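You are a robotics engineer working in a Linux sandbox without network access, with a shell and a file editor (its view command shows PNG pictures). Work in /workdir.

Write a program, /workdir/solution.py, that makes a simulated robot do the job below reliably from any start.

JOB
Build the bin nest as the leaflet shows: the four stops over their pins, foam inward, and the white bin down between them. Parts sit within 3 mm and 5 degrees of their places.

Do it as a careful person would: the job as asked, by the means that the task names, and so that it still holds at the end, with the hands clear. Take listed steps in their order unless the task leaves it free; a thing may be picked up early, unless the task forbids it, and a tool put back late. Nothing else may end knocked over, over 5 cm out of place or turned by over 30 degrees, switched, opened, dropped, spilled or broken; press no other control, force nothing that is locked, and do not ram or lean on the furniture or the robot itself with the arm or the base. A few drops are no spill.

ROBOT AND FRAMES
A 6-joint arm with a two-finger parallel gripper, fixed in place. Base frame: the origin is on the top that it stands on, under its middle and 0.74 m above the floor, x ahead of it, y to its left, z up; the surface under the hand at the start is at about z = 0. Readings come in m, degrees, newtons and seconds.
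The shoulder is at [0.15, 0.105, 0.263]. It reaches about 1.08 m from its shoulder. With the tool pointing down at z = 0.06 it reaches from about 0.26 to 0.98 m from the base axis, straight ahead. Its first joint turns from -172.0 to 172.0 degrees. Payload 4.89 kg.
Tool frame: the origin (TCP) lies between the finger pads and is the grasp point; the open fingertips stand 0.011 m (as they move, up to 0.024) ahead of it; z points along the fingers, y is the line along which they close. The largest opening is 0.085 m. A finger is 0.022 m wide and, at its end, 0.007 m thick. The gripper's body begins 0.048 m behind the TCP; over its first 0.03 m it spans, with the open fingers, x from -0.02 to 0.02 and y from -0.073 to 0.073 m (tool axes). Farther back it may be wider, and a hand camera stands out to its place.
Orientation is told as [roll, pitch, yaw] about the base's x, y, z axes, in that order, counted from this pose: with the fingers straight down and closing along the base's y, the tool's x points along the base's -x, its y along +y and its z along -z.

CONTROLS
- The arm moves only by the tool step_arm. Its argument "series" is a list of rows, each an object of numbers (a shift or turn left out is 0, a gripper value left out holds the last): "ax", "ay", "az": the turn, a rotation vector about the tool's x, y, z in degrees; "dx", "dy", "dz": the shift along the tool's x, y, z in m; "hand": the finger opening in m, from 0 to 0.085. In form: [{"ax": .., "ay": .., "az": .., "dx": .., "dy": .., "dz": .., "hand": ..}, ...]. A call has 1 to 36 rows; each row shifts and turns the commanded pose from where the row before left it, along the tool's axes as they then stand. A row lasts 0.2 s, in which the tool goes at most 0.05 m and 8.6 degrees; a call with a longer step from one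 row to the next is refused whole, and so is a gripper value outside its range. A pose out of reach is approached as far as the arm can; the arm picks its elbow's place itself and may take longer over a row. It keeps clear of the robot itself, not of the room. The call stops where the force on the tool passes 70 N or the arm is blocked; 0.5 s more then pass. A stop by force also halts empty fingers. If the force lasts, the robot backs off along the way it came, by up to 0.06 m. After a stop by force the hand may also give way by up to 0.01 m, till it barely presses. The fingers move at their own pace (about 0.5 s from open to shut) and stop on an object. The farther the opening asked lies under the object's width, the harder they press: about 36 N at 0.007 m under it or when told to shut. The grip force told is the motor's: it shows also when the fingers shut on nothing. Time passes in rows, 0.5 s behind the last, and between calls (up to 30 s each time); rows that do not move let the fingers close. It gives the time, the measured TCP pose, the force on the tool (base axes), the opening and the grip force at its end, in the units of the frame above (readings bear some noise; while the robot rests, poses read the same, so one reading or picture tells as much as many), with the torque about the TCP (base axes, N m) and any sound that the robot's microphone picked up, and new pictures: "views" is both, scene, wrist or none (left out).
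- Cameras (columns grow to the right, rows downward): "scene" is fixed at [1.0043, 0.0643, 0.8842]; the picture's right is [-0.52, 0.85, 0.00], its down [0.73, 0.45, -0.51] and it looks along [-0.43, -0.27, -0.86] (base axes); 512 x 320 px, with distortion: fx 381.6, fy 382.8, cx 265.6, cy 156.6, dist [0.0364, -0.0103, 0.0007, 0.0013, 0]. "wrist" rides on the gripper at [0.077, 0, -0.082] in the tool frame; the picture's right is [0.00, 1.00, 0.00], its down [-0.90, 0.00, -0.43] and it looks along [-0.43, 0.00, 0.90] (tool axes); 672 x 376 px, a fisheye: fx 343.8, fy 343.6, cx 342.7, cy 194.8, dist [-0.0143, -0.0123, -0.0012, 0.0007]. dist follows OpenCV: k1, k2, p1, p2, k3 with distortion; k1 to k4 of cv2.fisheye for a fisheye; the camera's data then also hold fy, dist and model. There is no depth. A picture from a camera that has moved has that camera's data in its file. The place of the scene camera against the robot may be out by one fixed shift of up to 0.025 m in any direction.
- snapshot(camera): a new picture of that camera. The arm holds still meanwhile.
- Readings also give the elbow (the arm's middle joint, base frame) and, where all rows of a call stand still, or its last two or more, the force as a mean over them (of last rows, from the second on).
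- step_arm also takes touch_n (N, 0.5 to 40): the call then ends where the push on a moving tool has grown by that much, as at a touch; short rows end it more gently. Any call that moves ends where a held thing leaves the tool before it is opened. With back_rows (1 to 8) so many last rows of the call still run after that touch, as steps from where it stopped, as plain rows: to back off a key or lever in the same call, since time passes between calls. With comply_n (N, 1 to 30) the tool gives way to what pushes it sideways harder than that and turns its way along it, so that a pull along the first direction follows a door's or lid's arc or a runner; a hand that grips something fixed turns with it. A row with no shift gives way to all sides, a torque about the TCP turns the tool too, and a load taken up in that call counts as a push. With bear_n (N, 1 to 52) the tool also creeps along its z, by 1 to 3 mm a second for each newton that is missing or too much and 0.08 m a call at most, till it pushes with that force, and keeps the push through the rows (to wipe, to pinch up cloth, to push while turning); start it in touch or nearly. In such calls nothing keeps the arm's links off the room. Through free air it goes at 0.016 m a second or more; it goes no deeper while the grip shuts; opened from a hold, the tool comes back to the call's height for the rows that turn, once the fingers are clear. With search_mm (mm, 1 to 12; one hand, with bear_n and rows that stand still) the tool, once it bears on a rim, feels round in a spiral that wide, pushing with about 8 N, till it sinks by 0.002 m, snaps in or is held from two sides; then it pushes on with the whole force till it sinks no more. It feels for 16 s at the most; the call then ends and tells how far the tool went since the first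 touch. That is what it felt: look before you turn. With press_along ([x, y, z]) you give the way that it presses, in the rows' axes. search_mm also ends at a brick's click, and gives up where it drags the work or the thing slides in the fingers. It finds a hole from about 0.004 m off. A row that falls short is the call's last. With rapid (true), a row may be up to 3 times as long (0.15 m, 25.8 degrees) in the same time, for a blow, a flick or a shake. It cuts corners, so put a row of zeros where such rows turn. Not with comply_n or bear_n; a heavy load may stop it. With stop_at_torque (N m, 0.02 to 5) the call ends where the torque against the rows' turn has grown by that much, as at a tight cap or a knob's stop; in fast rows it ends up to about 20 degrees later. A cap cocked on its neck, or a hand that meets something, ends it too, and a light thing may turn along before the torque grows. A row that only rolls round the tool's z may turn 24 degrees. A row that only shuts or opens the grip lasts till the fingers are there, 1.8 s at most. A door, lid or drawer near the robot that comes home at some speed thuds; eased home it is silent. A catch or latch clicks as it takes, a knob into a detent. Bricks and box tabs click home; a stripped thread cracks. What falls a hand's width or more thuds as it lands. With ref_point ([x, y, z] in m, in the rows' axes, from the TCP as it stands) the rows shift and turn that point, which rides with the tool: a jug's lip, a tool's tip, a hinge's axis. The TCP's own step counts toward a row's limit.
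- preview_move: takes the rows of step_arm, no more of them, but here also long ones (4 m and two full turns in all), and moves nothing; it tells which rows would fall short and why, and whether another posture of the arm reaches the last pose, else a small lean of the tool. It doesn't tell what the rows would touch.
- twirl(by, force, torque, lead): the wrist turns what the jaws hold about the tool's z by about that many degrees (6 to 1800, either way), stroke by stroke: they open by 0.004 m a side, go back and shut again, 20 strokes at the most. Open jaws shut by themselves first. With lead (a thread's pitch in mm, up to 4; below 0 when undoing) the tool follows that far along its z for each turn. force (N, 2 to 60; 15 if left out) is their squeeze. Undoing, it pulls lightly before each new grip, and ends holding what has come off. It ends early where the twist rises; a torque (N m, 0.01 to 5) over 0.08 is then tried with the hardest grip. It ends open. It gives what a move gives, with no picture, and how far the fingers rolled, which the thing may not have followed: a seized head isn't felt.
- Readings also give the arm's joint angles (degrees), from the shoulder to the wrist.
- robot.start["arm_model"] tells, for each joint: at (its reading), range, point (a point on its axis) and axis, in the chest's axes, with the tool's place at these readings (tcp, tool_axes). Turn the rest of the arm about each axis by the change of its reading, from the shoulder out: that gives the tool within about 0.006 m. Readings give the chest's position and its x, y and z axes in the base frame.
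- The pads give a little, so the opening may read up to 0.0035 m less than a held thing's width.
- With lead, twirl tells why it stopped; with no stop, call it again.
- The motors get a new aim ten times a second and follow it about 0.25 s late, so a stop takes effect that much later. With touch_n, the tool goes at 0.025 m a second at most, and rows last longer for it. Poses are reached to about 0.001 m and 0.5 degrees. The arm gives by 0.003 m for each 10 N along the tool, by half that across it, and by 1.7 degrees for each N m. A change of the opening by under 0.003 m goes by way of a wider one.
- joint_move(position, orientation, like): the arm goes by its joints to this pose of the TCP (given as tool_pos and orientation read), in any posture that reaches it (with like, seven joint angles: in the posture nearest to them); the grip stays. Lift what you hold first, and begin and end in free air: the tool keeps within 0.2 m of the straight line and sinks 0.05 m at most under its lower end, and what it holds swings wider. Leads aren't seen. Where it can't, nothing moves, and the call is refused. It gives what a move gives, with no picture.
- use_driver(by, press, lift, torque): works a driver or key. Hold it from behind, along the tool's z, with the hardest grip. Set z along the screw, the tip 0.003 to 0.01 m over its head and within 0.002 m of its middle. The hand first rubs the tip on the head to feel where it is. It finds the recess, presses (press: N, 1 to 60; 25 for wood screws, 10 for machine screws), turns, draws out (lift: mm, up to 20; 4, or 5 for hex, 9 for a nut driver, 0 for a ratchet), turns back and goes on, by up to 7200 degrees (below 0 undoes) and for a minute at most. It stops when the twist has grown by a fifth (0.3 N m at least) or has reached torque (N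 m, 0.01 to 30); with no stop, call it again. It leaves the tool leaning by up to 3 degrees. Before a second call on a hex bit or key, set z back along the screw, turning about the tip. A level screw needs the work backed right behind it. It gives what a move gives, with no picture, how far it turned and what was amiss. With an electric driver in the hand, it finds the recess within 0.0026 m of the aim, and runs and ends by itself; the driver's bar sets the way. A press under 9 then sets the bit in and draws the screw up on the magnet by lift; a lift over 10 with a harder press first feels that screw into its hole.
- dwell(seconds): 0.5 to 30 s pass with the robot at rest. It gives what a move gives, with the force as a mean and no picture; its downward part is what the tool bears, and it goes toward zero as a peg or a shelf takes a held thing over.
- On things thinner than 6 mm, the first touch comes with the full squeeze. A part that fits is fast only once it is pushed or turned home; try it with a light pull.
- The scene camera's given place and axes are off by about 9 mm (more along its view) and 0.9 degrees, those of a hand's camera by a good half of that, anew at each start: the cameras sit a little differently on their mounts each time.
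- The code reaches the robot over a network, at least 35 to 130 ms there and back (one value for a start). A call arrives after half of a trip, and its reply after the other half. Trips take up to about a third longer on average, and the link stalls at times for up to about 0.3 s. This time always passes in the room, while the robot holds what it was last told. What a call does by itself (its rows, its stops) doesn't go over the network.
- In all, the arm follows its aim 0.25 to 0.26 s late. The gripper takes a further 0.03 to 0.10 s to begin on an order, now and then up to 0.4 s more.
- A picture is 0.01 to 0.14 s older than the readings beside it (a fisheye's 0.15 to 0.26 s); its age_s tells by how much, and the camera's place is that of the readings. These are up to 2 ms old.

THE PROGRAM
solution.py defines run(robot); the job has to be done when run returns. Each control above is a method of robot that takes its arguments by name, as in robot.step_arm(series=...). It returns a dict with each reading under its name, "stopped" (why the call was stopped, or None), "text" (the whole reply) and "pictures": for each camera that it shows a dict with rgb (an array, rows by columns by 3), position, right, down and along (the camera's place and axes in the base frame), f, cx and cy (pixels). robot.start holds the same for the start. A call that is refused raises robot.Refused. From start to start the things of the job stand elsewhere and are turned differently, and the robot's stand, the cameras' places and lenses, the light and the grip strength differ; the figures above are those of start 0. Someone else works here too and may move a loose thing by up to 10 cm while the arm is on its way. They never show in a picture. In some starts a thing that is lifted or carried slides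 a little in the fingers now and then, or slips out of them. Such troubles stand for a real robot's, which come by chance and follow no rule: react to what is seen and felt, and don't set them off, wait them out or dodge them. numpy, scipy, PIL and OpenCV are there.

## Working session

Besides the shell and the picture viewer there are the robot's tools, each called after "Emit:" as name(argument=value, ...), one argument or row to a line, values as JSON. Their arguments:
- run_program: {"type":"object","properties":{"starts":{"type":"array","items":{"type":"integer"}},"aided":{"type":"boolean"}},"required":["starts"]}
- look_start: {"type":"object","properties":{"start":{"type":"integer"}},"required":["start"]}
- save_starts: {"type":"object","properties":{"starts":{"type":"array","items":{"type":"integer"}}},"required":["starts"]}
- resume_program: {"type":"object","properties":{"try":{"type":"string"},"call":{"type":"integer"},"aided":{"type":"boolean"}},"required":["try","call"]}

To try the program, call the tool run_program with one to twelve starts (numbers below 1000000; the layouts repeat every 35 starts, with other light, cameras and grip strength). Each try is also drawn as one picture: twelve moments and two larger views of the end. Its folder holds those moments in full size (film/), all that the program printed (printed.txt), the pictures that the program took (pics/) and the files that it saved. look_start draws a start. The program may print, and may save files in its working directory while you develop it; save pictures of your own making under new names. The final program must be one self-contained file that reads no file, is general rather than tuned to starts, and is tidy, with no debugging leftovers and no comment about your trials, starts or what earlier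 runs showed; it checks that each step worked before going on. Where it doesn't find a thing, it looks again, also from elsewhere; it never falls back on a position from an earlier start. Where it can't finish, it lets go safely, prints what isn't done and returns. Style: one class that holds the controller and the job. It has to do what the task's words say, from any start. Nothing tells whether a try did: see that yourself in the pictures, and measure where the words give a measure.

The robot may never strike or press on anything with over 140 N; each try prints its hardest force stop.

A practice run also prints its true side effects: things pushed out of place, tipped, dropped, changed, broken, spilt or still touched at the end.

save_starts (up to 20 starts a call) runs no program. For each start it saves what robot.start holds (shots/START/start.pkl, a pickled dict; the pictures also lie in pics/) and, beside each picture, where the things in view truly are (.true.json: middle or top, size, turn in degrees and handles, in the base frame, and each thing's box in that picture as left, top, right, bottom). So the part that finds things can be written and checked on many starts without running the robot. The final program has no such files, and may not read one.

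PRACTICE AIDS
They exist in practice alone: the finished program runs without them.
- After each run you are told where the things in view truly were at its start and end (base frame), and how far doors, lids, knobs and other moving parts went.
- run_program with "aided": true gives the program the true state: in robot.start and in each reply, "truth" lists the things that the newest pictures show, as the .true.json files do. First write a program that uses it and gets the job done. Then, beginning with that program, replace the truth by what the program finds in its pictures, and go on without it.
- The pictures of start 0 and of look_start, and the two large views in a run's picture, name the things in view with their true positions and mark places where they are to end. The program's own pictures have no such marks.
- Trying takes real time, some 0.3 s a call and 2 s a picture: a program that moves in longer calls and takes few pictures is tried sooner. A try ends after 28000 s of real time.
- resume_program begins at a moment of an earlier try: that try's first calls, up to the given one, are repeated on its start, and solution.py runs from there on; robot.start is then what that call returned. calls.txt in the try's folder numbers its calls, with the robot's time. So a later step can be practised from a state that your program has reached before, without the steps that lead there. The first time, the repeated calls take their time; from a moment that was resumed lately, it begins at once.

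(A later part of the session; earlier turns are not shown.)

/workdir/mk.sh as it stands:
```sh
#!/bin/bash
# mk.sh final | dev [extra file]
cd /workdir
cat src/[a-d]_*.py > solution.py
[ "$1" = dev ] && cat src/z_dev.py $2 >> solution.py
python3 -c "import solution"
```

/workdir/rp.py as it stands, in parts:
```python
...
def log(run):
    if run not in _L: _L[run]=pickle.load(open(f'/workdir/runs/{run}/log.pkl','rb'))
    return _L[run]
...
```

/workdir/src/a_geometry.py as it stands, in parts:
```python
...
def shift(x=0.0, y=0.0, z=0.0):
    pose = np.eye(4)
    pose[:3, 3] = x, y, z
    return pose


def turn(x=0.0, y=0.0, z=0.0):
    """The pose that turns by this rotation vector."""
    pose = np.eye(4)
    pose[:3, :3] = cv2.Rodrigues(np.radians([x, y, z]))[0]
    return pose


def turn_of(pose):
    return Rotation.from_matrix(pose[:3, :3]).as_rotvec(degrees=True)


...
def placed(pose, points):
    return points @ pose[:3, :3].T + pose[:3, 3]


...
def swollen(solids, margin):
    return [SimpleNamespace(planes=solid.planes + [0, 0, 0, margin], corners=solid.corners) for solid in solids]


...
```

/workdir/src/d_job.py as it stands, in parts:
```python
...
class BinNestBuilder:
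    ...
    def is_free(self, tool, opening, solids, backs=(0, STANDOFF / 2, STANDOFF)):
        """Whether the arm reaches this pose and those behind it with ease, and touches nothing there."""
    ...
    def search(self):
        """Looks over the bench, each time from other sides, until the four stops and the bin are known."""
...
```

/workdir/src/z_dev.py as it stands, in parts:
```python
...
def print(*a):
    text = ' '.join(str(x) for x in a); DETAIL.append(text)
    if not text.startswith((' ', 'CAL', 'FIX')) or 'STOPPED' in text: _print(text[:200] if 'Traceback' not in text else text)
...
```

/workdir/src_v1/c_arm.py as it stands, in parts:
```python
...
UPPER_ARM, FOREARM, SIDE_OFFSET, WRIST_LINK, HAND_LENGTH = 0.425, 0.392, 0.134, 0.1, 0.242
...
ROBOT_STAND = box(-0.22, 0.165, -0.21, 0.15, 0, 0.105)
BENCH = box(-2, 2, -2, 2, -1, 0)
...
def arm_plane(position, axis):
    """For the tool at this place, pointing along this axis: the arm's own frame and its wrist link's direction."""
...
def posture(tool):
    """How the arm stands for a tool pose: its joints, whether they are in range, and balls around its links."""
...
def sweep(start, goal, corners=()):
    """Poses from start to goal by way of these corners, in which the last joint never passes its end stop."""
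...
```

Emit:
resume_program(
  try="014_start21",
  call=87,
)

```text
start 21: the program ran to its end; ended at 219 s after 3 calls; force stops 0; side effects: none; picture: runs/015_start21/film.png
truly, at the start (base frame, m): padded stop middle [0.653, -0.006, 0.017], turned -130.0 degrees; padded stop middle [0.863, -0.193, 0.017], turned 16.0 degrees; padded stop middle [0.757, -0.219, 0.017], turned 145.0 degrees; padded stop middle [0.406, -0.012, 0.017], turned -10.0 degrees; empty parts bin middle [0.298, -0.229, 0.033], turned -155.0 degrees
truly, at the end (base frame, m): padded stop middle [0.419, -0.176, 0.028], turned -68.0 degrees; padded stop middle [0.863, -0.193, 0.017], turned 16.0 degrees; padded stop middle [0.55, -0.101, 0.029], turned 90.0 degrees; padded stop middle [0.457, -0.19, 0.029], turned 180.0 degrees; empty parts bin middle [0.291, -0.234, 0.033], turned -155.0 degrees; nest plate middle [0.55, -0.19, 0.012], turned 180.0 degrees; leaflet middle [0.499, -0.463, 0.133], turned -175.0 degrees
['stopped', 'text', 'time_s', 'tool_pos', 'orientation', 'contact_force', 'mean force', 'torque', 'opening', 'grasp_force', 'joint angles', 'elbow', "joints allow a turn about the tool's z of", 'chest position', 'chest axes', 'pictures', 'arm_model']
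{'stopped': None, 'text': 'every row is in reach', 'every row is in reach': '', 'pictures': {}}
time_s: 218.5
tool_pos: [0.3993, -0.1584, 0.0855]
orientation: [-9.5, -21.6, 16.9]
contact_force: [0.4, -0.2, 0.2]
torque: [0.0, 0.02, -0.01]
opening: 0.0532
grasp_force: 0.0
joint angles: [-59.0, 16.0, 0.0, 158.6, 189.8, 71.8, -71.7]
elbow: [0.1266, -0.0964, 0.6715]
joints allow a turn about the tool's z of: [240.0, -100.0]
chest position: [0.0, -0.0001, 0.2629]
chest axes: [[1.0, 0.0001, 0.0], [-0.0001, 1.0, 0.0], [0.0, 0.0, 1.0]]
time_s: 219.3
tool_pos: [0.4016, -0.1591, 0.0807]
orientation: [-9.5, -21.7, 16.9]
contact_force: [0.3, -0.3, 0.0]
torque: [0.03, 0.02, 0.02]
opening: 0.0532
grasp_force: 0.1
joint angles: [-58.7, 17.9, 0.0, 158.4, 191.6, 71.9, -71.3]
elbow: [0.1359, -0.1088, 0.6668]
joints allow a turn about the tool's z of: [240.0, -100.0]
chest position: [0.0, -0.0002, 0.2629]
chest axes: [[1.0, 0.0, 0.0], [0.0, 1.0, 0.0], [0.0, 0.0, 1.0]]
```

```bash
cd /workdir && python3 - <<'EOF'
import pickle
from rp import *
s=pickle.load(open('shots/21/start.pkl','rb'))
m=s['arm_model']
print(m if len(str(m))<2500 else str(m)[:2500])
for r in (0.26,0.3,0.35,0.4):
    print(r,posture(shift(r,0,0.06)@FINGERS_DOWN).bend)
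l=log('014_start21')
for i in (20,22,24,26): print(posture(l[i]['tool']).bend,[posture(l[i]['tool']@shift(z=z)).bend for z in (0.025,0.07)])
EOF
cat > solution.py <<'EOF'
def run(robot):
    for row in ({'dx': -0.01}, {'dx': 0.005}, {'dx': 0.01}, {'dx': 0.02}, {'dx': 0.04}, {'dy': 0.02}, {'dy': -0.02}, {'ay': 3}, {'ay': -3}, {'ax': 3}, {'ax': -3}):
        print(row, robot.preview_move(series=[{'dz': 0.025, **row}])['text'])
    for i in range(5):
        r = robot.step_arm(series=[{'dx': 0.004}])
        print(r['stopped'], r['tool_pos'], r['joint angles'], r['text'][:200] if 'short' in r['text'] else '')
EOF
```

```text
{'at': [2.46, -2.32, 0.0, 112.51, 110.18, 90.02, 2.47], 'range': [[-170.0, 170.0], [-95.0, 112.0], [0.0, 0.0], [2.0, 164.0], [-66.0, 273.0], [-170.0, 170.0], [-175.0, 175.0]], 'point': [[0.06, 0.0, 0.0], [0.0541, 0.1379, 0.0], [0.0541, 0.1379, 0.0], [0.0425, 0.0063, 0.4247], [0.4101, 0.022, 0.2894], [0.4046, 0.1489, 0.2894], [0.5045, 0.1532, 0.1894]], 'axis': [[0.0, 0.0, 1.0], [-0.0429, 0.9991, 0.0], [0.0, 0.0, 0.0], [-0.0429, 0.9991, 0.0], [0.0429, -0.9991, 0.0], [-0.9991, -0.0429, 0.0002], [-0.0002, -0.0003, -1.0]], 'slides': [False, False, False, False, False, False, False], 'tcp': [0.5045, 0.1531, 0.0473], 'tool_axes': [[-1.0, 0.0003, 0.0002], [0.0003, 1.0, -0.0003], [-0.0002, -0.0003, -1.0]]}
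0.26 172.59147703250645
0.3 165.7485072697038
0.35 157.600998761134
0.4 149.67842667194455
159.3611730075301 [np.float64(158.5261189201881), np.float64(155.63649062405835)]
159.38990901638894 [np.float64(158.57084134932452), np.float64(155.70926269328422)]
159.41540479498676 [np.float64(158.6598216494628), np.float64(155.88649019198263)]
159.31415233073227 [np.float64(158.53342349865724), np.float64(155.73095306839505)]
```

Emit:
resume_program(
  try="014_start21",
  call=87,
)

```text
start 21: the program ran to its end; ended at 222 s after 16 calls; force stops 0; side effects: none; picture: runs/016_start21/film.png
truly, at the start (base frame, m): padded stop middle [0.653, -0.006, 0.017], turned -130.0 degrees; padded stop middle [0.863, -0.193, 0.017], turned 16.0 degrees; padded stop middle [0.757, -0.219, 0.017], turned 145.0 degrees; padded stop middle [0.406, -0.012, 0.017], turned -10.0 degrees; empty parts bin middle [0.298, -0.229, 0.033], turned -155.0 degrees
truly, at the end (base frame, m): padded stop middle [0.419, -0.176, 0.028], turned -68.0 degrees; padded stop middle [0.863, -0.193, 0.017], turned 16.0 degrees; padded stop middle [0.55, -0.101, 0.029], turned 90.0 degrees; padded stop middle [0.457, -0.19, 0.029], turned 180.0 degrees; empty parts bin middle [0.291, -0.234, 0.033], turned -155.0 degrees; nest plate middle [0.55, -0.19, 0.012], turned 180.0 degrees; leaflet middle [0.499, -0.463, 0.133], turned -175.0 degrees
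.0] degrees about the base axes)
{'dx': 0.04} would fall short: row 1 (row 1: the arm would meet the robot's body; short by 0.047 m and 0.0 degrees; no clear posture reaches the last pose from here; it does with the tool turned by [-13.0, -4.0, -6.0] degrees about the base axes)
{'dy': 0.02} would fall short: row 1 (row 1: the arm would meet the robot's body; short by 0.032 m and 0.0 degrees; no clear posture reaches the last pose from here; it does with the tool turned by [-13.0, -4.0, -6.0] degrees about the base axes)
{'dy': -0.02} every row is in reach
{'ay': 3} every row is in reach
{'ay': -3} would fall short: row 1 (row 1: the arm would meet the robot's body; short by 0.025 m and 3.0 degrees; no clear posture reaches the last pose from here; it does with the tool turned by [-11.0, 8.0, -6.0] degrees about the base axes)
{'ax': 3} would fall short: row 1 (row 1: the arm would meet the robot's body; short by 0.025 m and 3.0 degrees; no clear posture reaches the last pose from here; it does with the tool turned by [-11.0, 8.0, -6.0] degrees about the base axes)
{'ax': -3} every row is in reach
None [0.3897, -0.1574, 0.1089] [-60.9, 6.3, 0.0, 159.4, 180.2, 71.3, -72.3] time_s: 219.2
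tool_pos: [0.3897, -0.1574, 0.1089]
orientation: [-9.0, -21.8, 15.5]
contact_force: [0.1, -0.1, 0.9]
torque: [-0.02, 0.01, 0.0]
opening: 0.0532
grasp_force: 0.0
joint angles: [-60.9, 6.3
None [0.3896, -0.1573, 0.1077] [-60.9, 6.7, 0.0, 159.5, 180.7, 71.3, -72.3] time_s: 219.9
tool_pos: [0.3896, -0.1573, 0.1077]
orientation: [-9.0, -21.8, 15.5]
contact_force: [-0.3, 0.2, 0.4]
torque: [-0.01, 0.0, 0.0]
opening: 0.0532
grasp_force: 0.1
joint angles: [-60.9, 6.7,
None [0.3896, -0.1573, 0.1078] [-60.9, 6.7, 0.0, 159.5, 180.7, 71.3, -72.3] time_s: 220.7
tool_pos: [0.3896, -0.1573, 0.1078]
orientation: [-9.0, -21.8, 15.5]
contact_force: [0.2, -0.2, 0.3]
torque: [-0.01, -0.01, 0.01]
opening: 0.0532
grasp_force: 0.0
joint angles: [-60.9, 6
None [0.3896, -0.1573, 0.1078] [-60.9, 6.7, 0.0, 159.5, 180.7, 71.3, -72.3] time_s: 221.5
tool_pos: [0.3896, -0.1573, 0.1078]
orientation: [-9.0, -21.8, 15.5]
contact_force: [-0.2, 0.8, 0.1]
torque: [0.02, -0.03, 0.03]
opening: 0.0532
grasp_force: 0.0
joint angles: [-60.9, 6.
None [0.3896, -0.1573, 0.1078] [-60.9, 6.7, 0.0, 159.5, 180.7, 71.3, -72.3] time_s: 222.2
tool_pos: [0.3896, -0.1573, 0.1078]
orientation: [-9.0, -21.8, 15.5]
contact_force: [-0.1, -0.5, -0.6]
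torque: [0.03, 0.01, 0.02]
opening: 0.0532
grasp_force: 0.0
joint angles: [-60.9, 6
```

```bash
cd /workdir && cp src/c_arm.py /tmp/c_arm.bak && cat > x_prev.py <<'EOF'
import re
def joints_of(tool):
    position, axis = tool[:3, 3], tool[:3, 2]
    frame, link = arm_plane(position, axis)
    x, _, z = placed(inv(frame), position - HAND_LENGTH * axis - WRIST_LINK * link)
    bend = np.arccos(np.clip((x * x + z * z - UPPER_ARM ** 2 - FOREARM ** 2) / (2 * UPPER_ARM * FOREARM), -1, 1))
    lean = np.arctan2(x, z) - np.arctan2(FOREARM * np.sin(bend), UPPER_ARM + FOREARM * np.cos(bend))
    return np.degrees([np.arctan2(frame[1, 0], frame[0, 0]), lean, bend, lean + bend + np.arctan2(link[2], link @ frame[:3, 0]), np.arccos(axis @ frame[:3, 1]), np.arctan2(link @ tool[:3, 1], -link @ tool[:3, 0])])
def prelude(b):
    rng = np.random.default_rng(1); out = []
    stand = swollen([ROBOT_STAND], 0.012) + [BENCH]
    while len(out) < 300:
        r = rng.uniform(0.25, 0.55) if rng.random() < 0.7 else rng.uniform(0.55, 1.0); a = np.radians(rng.uniform(-80, 80))
        t = rng.uniform(0, 70); d = rng.uniform(0, 2 * np.pi)
        goal = shift(r * np.cos(a), r * np.sin(a), rng.uniform(0.03, 0.2)) @ turn(t * np.cos(d), t * np.sin(d)) @ turn(z=rng.uniform(0, 360)) @ FINGERS_DOWN
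        if not b.is_free(goal, 0.05, stand, (0,)): continue
        poses = sweep(b.tool, goal)[0][1:]
        if not all(posture(p).in_range for p in poses): continue
        poses = [poses[i] for i in np.unique(np.linspace(0, len(poses) - 1, 24).round().astype(int))]
        ch = [inv(p) @ q for p, q in zip([b.tool] + poses, poses)]
        rows = [dict(zip(('dx', 'dy', 'dz', 'ax', 'ay', 'az'), np.r_[c[:3, 3], turn_of(c)].tolist())) for c in ch]
        text = b.robot.preview_move(series=rows)['text']
        m = re.search(r'\(row (\d+): ([^;]*)', text)
        n = int(m.group(1)) - 1 if m else len(poses)
        out.append(dict(ok=[joints_of(p) for p in poses[:n]], bad=joints_of(poses[n]) if m else None, why=m and m.group(2), pose=poses[min(n, len(poses) - 1)], text=text))
    pickle.dump(out, open('prev.pkl', 'wb'))
    raise Exception('done')
EOF
./mk.sh dev x_prev.py
```

```text
(no output)
```

Emit:
run_program(
  starts=[21],
  aided=true,
)

```text
start 21: the program ran to its end; ended at 32 s after 300 calls; force stops 0; side effects: none; picture: runs/017_start21/film.png
truly, at the start (base frame, m): padded stop middle [0.653, -0.006, 0.017], turned -130.0 degrees; padded stop middle [0.863, -0.193, 0.017], turned 16.0 degrees; padded stop middle [0.757, -0.219, 0.017], turned 145.0 degrees; padded stop middle [0.406, -0.012, 0.017], turned -10.0 degrees; empty parts bin middle [0.298, -0.229, 0.033], turned -155.0 degrees
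truly, at the end (base frame, m): padded stop middle [0.653, -0.006, 0.017], turned -130.0 degrees; padded stop middle [0.863, -0.193, 0.017], turned 16.0 degrees; padded stop middle [0.757, -0.219, 0.017], turned 145.0 degrees; padded stop middle [0.406, -0.012, 0.017], turned -10.0 degrees; empty parts bin middle [0.298, -0.229, 0.033], turned -155.0 degrees
Traceback (most recent call last):
  File "solution.py", line 1363, in run
    globals().get('prelude', lambda b: None)(b)
    ~~~~~~~~~~~~~~~~~~~~~~~~~~~~~~~~~~~~~~~~^^^
  File "solution.py", line 1396, in prelude
    raise Exception('done')
Exception: done

END calls 0 pics 0 t=0 cpu 10
```

```bash
cd /workdir && python3 - <<'EOF'
import pickle,glob,numpy as np
np.set_printoptions(suppress=True,linewidth=160)
o=pickle.load(open(sorted(glob.glob('runs/*/prev.pkl'))[-1],'rb'))
bad=[x for x in o if x['bad'] is not None]
print(len(bad),'of',len(o), sum(x['bad'] is None and 'every' not in x['text'] for x in o))
for x in sorted(bad,key=lambda x:x['bad'][2]): print(x['bad'].round(0),x['pose'][:3,3].round(2),x['why'])
ok=np.array([j for x in o for j in x['ok']]); print(ok.min(0).round(),ok.max(0).round()); print(ok[ok[:,2]>155].round()[:40:2])
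EOF
```

```text
13 of 300 0
[ -36.   52.   69.  109.  150. -120.] [ 0.62 -0.49  0.18] the arm would meet the robot's body
[-53.  40. 111. 121. 153.  27.] [ 0.29 -0.45  0.1 ] the arm would meet the robot's body
[ 35.  32. 140. 176. 152.  67.] [0.42 0.15 0.13] the arm would meet the robot's body
[-112.  -16.  143.  104.   65. -103.] [ 0.2  -0.27  0.19] the arm would meet the robot's body
[-106.    6.  144.  117.   59.   21.] [ 0.25 -0.28  0.12] the arm would meet the robot's body
[-117.  -20.  148.  118.   63.  -17.] [ 0.17 -0.31  0.19] the arm would meet the robot's body
[ 35. -26. 149. 121.  97. 101.] [0.2  0.22 0.19] the arm would meet the robot's body
[-106.   10.  149.  159.   84. -120.] [ 0.12 -0.35  0.08] the arm would meet the robot's body
[-78. -50. 150.  91.  72. -84.] [ 0.29 -0.07  0.22] the arm would meet the robot's body
[ 32. -30. 150. 116.  70. -15.] [0.12 0.29 0.2 ] the arm would meet the robot's body
[-44. -27. 152.  90.  68.  20.] [0.27 0.1  0.18] the arm would meet the robot's body
[-42. -55. 156. 100.  80.  43.] [0.28 0.04 0.19] the arm would meet the robot's body
[-103.  -52.  159.  105.   62.  -92.] [ 0.27 -0.19  0.19] the arm would meet the robot's body
[-114.  -55.   30.   44.   22. -172.] [ 98.  73. 159. 251. 152. 164.]
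[[  -4.    8.  155.  185.   69.   68.]
 [ -68.  -19.  157.  149.   90.  -12.]
 [ -77.  -12.  158.  158.   88.  -14.]
 [ -86.   -3.  158.  168.   86.  -16.]
 [ -92.    6.  156.  176.   84.  -18.]
 [ -22.   19.  156.  172.  125.  -12.]
 [ -25.   30.  158.  188.  128.  -13.]
 [ -78.  -43.  155.  115.   88.  -22.]
 [ -91.  -40.  157.  120.   87.  -25.]
 [-100.  -32.  158.  128.   86.  -28.]
 [-107.  -21.  157.  138.   86.  -31.]
 [ -59.   -0.  156.  177.  112.  -56.]
 [ -69.   15.  157.  199.  110.  -64.]
 [ -76.   25.  155.  213.  108.  -70.]
 [ -80.  -53.  157.  112.   68.  -76.]
 [ -98.  -54.  159.  105.   63.  -88.]
 [ -66.    4.  155.  174.   99.  -46.]
 [  34.   16.  156.  185.  136.  -83.]
 [  40.   27.  157.  193.  143.  -94.]
 [   4.  -33.  156.  124.   90.   70.]]
```

```bash
cd /workdir && ls && cat mk.sh && wc -l src/*.py && cat src/a_geometry.py
```

```text
base.py
base2.py
c1.py
c2.py
chk.py
hl.py
lay.py
m3.py
m4.py
meas.py
meas2.py
mk.sh
mont.py
mont2.py
pics
rp.py
runs
sh.py
shots
solution.py
src
src_v1
start0
t_scene.py
t_wrist.py
v1.py
v2.py
v3.py
v4.py
v5.py
v6.py
v7.py
vis0.py
x_arm.py
x_drop.py
x_p.py
x_prev.py
z.py
#!/bin/bash
# mk.sh final | dev [extra file]
cd /workdir
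cat src/[a-d]_*.py > solution.py
[ "$1" = dev ] && cat src/z_dev.py $2 >> solution.py
python3 -c "import solution"
  270 src/a_geometry.py
  377 src/b_vision.py
  128 src/c_arm.py
  515 src/d_job.py
   79 src/z_dev.py
 1369 total
"""Builds the bin nest: four padded stops over their pins, foam inward, then the bin between them.

Lengths are in metres and angles in degrees. A pose is a 4 x 4 matrix in the base frame unless
its name says otherwise. Things are found by fitting their known shapes to the pictures.
"""

from itertools import product
from types import SimpleNamespace

import cv2
import numpy as np
from numpy.linalg import inv, norm
from scipy.optimize import least_squares
from scipy.spatial.transform import Rotation


# ---------------------------------------------------------------- poses

def shift(x=0.0, y=0.0, z=0.0):
    pose = np.eye(4)
    pose[:3, 3] = x, y, z
    return pose


def turn(x=0.0, y=0.0, z=0.0):
    """The pose that turns by this rotation vector."""
    pose = np.eye(4)
    pose[:3, :3] = cv2.Rodrigues(np.radians([x, y, z]))[0]
    return pose


def turn_of(pose):
    return Rotation.from_matrix(pose[:3, :3]).as_rotvec(degrees=True)


def about(point, rotation):
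    """The rotation, carried out about this point."""
    return shift(*point) @ rotation @ shift(*-np.asarray(point))


def placed(pose, points):
    return points @ pose[:3, :3].T + pose[:3, 3]


def gap(a, b):
    """The distance and the angle between two poses."""
    return norm(a[:3, 3] - b[:3, 3]), norm(turn_of(inv(a) @ b))


def heading(vector):
    return np.degrees(np.arctan2(vector[1], vector[0]))


def levelled(pose):
    """The pose, standing straight on the bench."""
    return shift(*pose[:2, 3]) @ turn(z=heading(pose[:3, 0]))


def ramp(value, low, high):
    return np.clip((value - low) / (high - low), 0, 1)


def line(start, goal, stride, swing):
    """Poses from start (left out) to goal, at most stride and swing apart."""
    move, rotation = goal[:3, 3] - start[:3, 3], turn_of(inv(start) @ goal)
    count = int(max(1, np.ceil(norm(move) / stride), np.ceil(norm(rotation) / swing)))
    return [shift(*move * t) @ start @ turn(*rotation * t) for t in np.arange(1, count + 1) / count]


FINGERS_DOWN = np.diag([-1.0, 1.0, -1.0, 1.0])


# ---------------------------------------------------------------- shapes

def prism(profile, y0, y1):
    """A convex solid with this x-z profile: its bounding planes (normal, offset) and corners."""
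    profile = np.array(profile, float)
    planes = [[0, -1, 0, -y0], [0, 1, 0, y1]]
    for a, b in zip(profile, np.roll(profile, -1, axis=0)):
        normal = np.array([b[1] - a[1], a[0] - b[0]]) / norm(b - a)
        normal *= np.sign(normal @ (a - profile.mean(0)))
        planes.append([normal[0], 0, normal[1], normal @ a])
    corners = [[x, y, z] for x, z in profile for y in (y0, y1)]
    return SimpleNamespace(planes=np.array(planes), corners=np.array(corners))


def box(x0, x1, y0, y1, z0, z1):
    return prism([(x0, z0), (x1, z0), (x1, z1), (x0, z1)], min(y0, y1), max(y0, y1))


def placed_solids(pose, solids):
    out = []
    for solid in solids:
        normals = solid.planes[:, :3] @ pose[:3, :3].T
        planes = np.c_[normals, solid.planes[:, 3] + normals @ pose[:3, 3]]
        out.append(SimpleNamespace(planes=planes, corners=placed(pose, solid.corners)))
    return out


def distance(points, solids):
    """A lower bound of each point's distance from the solids; negative inside."""
    out = np.full(points.shape[:-1], np.inf)
    for solid in solids:
        out = np.minimum(out, (points @ solid.planes[:, :3].T - solid.planes[:, 3]).max(-1))
    return out


def swollen(solids, margin):
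    return [SimpleNamespace(planes=solid.planes + [0, 0, 0, margin], corners=solid.corners) for solid in solids]


def clearance(balls, solids):
    """The least distance between these balls (x, y, z, radius) and the solids."""
    return (distance(balls[:, :3], solids) - balls[:, 3]).min()


def rise_over(balls, solids):
    """How far each set of balls has to rise to pass over the solids."""
    rise = np.zeros(balls.shape[:-1])
    for solid in solids:
        up = solid.planes[:, 2]
        slack = solid.planes[:, 3] + balls[..., 3:] - balls[..., :3] @ solid.planes[:, :3].T
        cut = slack / np.where(abs(up) < 1e-6, 1e-6, up)
        enter, leave = cut[..., up <= -1e-6].max(-1), cut[..., up > -1e-6].min(-1)
        rise = np.maximum(rise, np.where(leave > enter, leave, 0))
    return rise.max(-1)


def hidden(points, eye, solids):
    """Which of the points the solids hide from the eye."""
    out = np.zeros(len(points), bool)
    for solid in solids:
        normals, offsets = solid.planes[:, :3], solid.planes[:, 3] - 0.0003
        rate = (eye - points) @ normals.T
        cut = (offsets - points @ normals.T) / np.where(abs(rate) < 1e-12, 1e-12, rate)
        enter = np.where(rate <= -1e-12, cut, 0).max(1)
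        leave = np.where(rate > -1e-12, cut, 1).min(1)
        out |= np.maximum(enter, 0) < np.minimum(leave, 1)
    return out


def loop(corners):
    return list(zip(corners, corners[1:] + corners[:1]))


def rectangle(length, width, z):
    return loop([(a * length / 2, b * width / 2, z) for a, b in ((1, 1), (-1, 1), (-1, -1), (1, -1))])


def circle(x, z, radius):
    angles = np.arange(10) * np.pi / 5
    return loop([(x + radius * np.cos(a), radius * np.sin(a), z) for a in angles])


def wire(profile, width):
    """The edges of an x-z profile drawn out along y."""
    near, far = ([(x, y, z) for x, z in profile] for y in (-width / 2, width / 2))
    return loop(near) + loop(far) + list(zip(near, far))


def along_edges(edges, spacing):
    """Points along the edges, and the edges' directions there."""
    points, directions = [], []
    for a, b in np.array(edges):
        count = max(1, round(norm(b - a) / spacing))
        points += [a + (b - a) * (i + 0.5) / count for i in range(count)]
        directions += [(b - a) / norm(b - a)] * count
    return np.array(points), np.array(directions)


def grid(xs, ys, zs):
    return np.array(list(product(xs, ys, zs)), float)


def shape(solids, edges, spacing, patches=()):
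    """A thing as it takes up room and as it is seen: its edges, and patches (colour, facing, points).

    A patch with a facing shows its colour only while it faces up; else it mirrors the bench.
    """
    points, directions = along_edges(edges, spacing)
    corners = np.vstack([solid.corners for solid in solids])
    return SimpleNamespace(solids=solids, points=points, directions=directions, patches=patches,
                           hull=np.vstack([corners, points[::2]]))


# The stop stands on z = 0 with its foot toward +x and its foam toward -x.
STOP_WIDTH = 0.0284
STOP_HOLES = np.array([[0.0061, 0, 0], [0.0201, 0, 0]])
FOAM_MIDDLE = np.array([-0.0179, 0, 0.016])
FOAM_PROFILE = [(-0.0286, 0.0007), (-0.0072, 0.0007), (-0.0072, 0.0312), (-0.0257, 0.0312), (-0.0286, 0.0277)]
BRACKET_PROFILE = [(-0.0072, 0), (0.0285, 0), (0.0285, 0.005), (-0.0021, 0.005), (-0.0021, 0.0333),
                   (-0.0072, 0.0333)]
ACROSS, SIDES, ALONG_FOOT = (-0.009, 0, 0.009), (-STOP_WIDTH / 2, STOP_WIDTH / 2), (0.002, 0.009, 0.016, 0.024)
STOP = shape(
    [prism(FOAM_PROFILE, *SIDES), box(-0.0072, -0.0021, *SIDES, 0, 0.0333), box(-0.0072, 0.0285, *SIDES, 0, 0.005)],
    wire(FOAM_PROFILE, STOP_WIDTH) + wire(BRACKET_PROFILE, STOP_WIDTH)
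    + [edge for x, z in product(STOP_HOLES[:, 0], (0, 0.005)) for edge in circle(x, z, 0.0036)],
    0.003,
    [('dark', None, np.vstack([grid((-0.023, -0.017, -0.011), ACROSS, (0.0007, 0.0312)),
                               grid((-0.023, -0.017, -0.011), SIDES, (0.006, 0.016, 0.026)),
                               grid((-0.0286,), ACROSS, (0.006, 0.015, 0.024))])),
     ('bare', (0, 0, 1), np.vstack([grid(ALONG_FOOT, ACROSS[::2], (0.005,)), grid((-0.0046,), ACROSS, (0.0333,))])),
     ('bare', (0, 0, -1), grid((-0.004, *ALONG_FOOT), ACROSS[::2], (0,))),
     ('bare', (1, 0, 0), np.vstack([grid((-0.0021,), ACROSS, (0.012, 0.026)), grid((0.0285,), ACROSS, (0.0025,))]))]
    + [('bare', (0, np.sign(y), 0), np.vstack([grid(ALONG_FOOT, (y,), (0.0025,)),
                                               grid((-0.0046,), (y,), (0.003, 0.012, 0.021, 0.03))])) for y in SIDES])

# The ways in which a stop can lie, as the direction in it that then points down.
RESTS = {'upright': (0, 0, -1), 'left side': (0, 1, 0), 'right side': (0, -1, 0), 'foam': (-1, 0, 0),
         'top': (-0.113, 0, 0.994), 'ends': (0.679, 0, 0.734)}
# The rests that a quarter turn in the fingers leads to on the way to standing upright.
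NEXT_REST = {'left side': 'upright', 'right side': 'upright', 'foam': 'upright', 'top': 'foam', 'ends': 'top'}

BIN_LENGTH, BIN_WIDTH, BIN_HEIGHT, BIN_WALL, BIN_FLOOR = 0.127, 0.120, 0.066, 0.006, 0.0097
BIN_RIM = along_edges(rectangle(BIN_LENGTH - BIN_WALL, BIN_WIDTH - BIN_WALL, BIN_HEIGHT), 0.02)[0]
BIN = shape(
    [box(s * 0.0575, s * 0.0632, -0.0597, 0.0597, 0, 0.0653) for s in (-1, 1)]
    + [box(-0.0632, 0.0632, s * 0.054, s * 0.0597, 0, 0.0653) for s in (-1, 1)]
    + [box(-0.0632, 0.0632, -0.0597, 0.0597, 0, BIN_FLOOR)],
    rectangle(0.1264, 0.1194, 0.0653) + rectangle(0.1151, 0.1081, 0.0653) + rectangle(0.1262, 0.1194, 0.0003)
    + rectangle(0.1151, 0.1081, BIN_FLOOR)
    + [((a * 0.0632, b * 0.0597, 0), (a * 0.0632, b * 0.0597, 0.0653)) for a, b in product((-1, 1), repeat=2)],
    0.006, [('bare', None, BIN_RIM)])
BIN.hull = np.vstack([BIN.hull, grid(np.linspace(-0.05, 0.05, 6), np.linspace(-0.05, 0.05, 6), (0,))])

PLATE_TOP, PIN_TOP = 0.012, 0.024
# For each stop: the way in which its foot points on the plate, and how far out its inner pin stands.
PIN_PAIRS = ((0, 0.0995), (90, 0.096), (180, 0.0995), (270, 0.096))
SEATS = [turn(z=way) @ shift(x=out - STOP_HOLES[0, 0], z=PLATE_TOP) for way, out in PIN_PAIRS]
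PIN_TIPS = np.vstack([placed(seat, STOP_HOLES + [0, 0, 0.0112]) for seat in SEATS])
PIN_SOLIDS = [solid for seat in SEATS
              for solid in placed_solids(seat, [box(0.003, 0.023, -0.003, 0.003, 0, PIN_TOP - PLATE_TOP)])]
PLATE = shape([box(-0.1344, 0.1344, -0.1244, 0.1244, 0, 0.0111)], rectangle(0.2688, 0.2488, 0.0111), 0.008)


def on_leaflet(x, z):
    """The point of the leaflet's slanting face at this x and height."""
    return x, -0.0985 + 0.585 * z, z


LEAFLET = shape(
    placed_solids(turn(z=90), [prism([(-0.0985, 0), (0.1, 0), (0.1, 0.265), (0.0566, 0.265)], -0.211, 0.211)]),
    loop([on_leaflet(x, z) for x, z in ((-0.211, 0.0045), (0.211, 0.0045), (0.211, 0.265), (-0.211, 0.265))]), 0.012)

# What a coarse search expects around each thing: (colour, weight, points that all lie at one height).
PLATE_PROBES = [('grey', 1, grid(np.linspace(-0.11, 0.11, 3), np.linspace(-0.1, 0.1, 3), (PLATE_TOP,))),
                ('grey', 1, along_edges(rectangle(0.25, 0.23, PLATE_TOP), 0.04)[0]),
                ('green', 2, along_edges(rectangle(0.30, 0.28, 0.004), 0.04)[0])]
BIN_PROBES = [('white', 2, BIN_RIM), ('bare', 1, grid((-0.04, 0, 0.04), (-0.04, 0, 0.04), (BIN_HEIGHT,))),
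              ('dull', 2, along_edges(rectangle(0.145, 0.138, BIN_HEIGHT), 0.024)[0]),
              ('green', 1, along_edges(rectangle(0.2, 0.2, 0.04), 0.04)[0])]
LEAFLET_PROBES = [
    (colour, weight, np.array([on_leaflet(x, z) for x in xs])) for colour, weight, xs, z in
    [('white', 3, np.linspace(-0.19, 0.19, 9), 0.014), ('dull', 3, np.linspace(-0.19, 0.19, 9), -0.012),
     ('white', 2, np.linspace(-0.19, 0.19, 9), 0.252), ('dull', 2, np.linspace(-0.19, 0.19, 9), 0.282)]
    + [(colour, 1, (-x, x), z) for colour, x in (('white', 0.198), ('dull', 0.228)) for z in (0.05, 0.12, 0.19)]]


def rest_pose(rest):
    """The pose of a stop that lies in this way on z = 0, with its foam above the origin."""
    pose = np.eye(4)
    pose[:3, :3] = Rotation.align_vectors([[0, 0, -1]], [RESTS[rest]])[0].as_matrix()
    x, y, _ = placed(pose, FOAM_MIDDLE)
    return shift(-x, -y, -placed(pose, STOP.hull)[:, 2].min()) @ pose


def rest_of(thing, pose):
    """The rest that a thing's pose comes nearest to."""
    return max(thing.rests, key=lambda rest: -pose[2, :3] @ thing.rests[rest])
```

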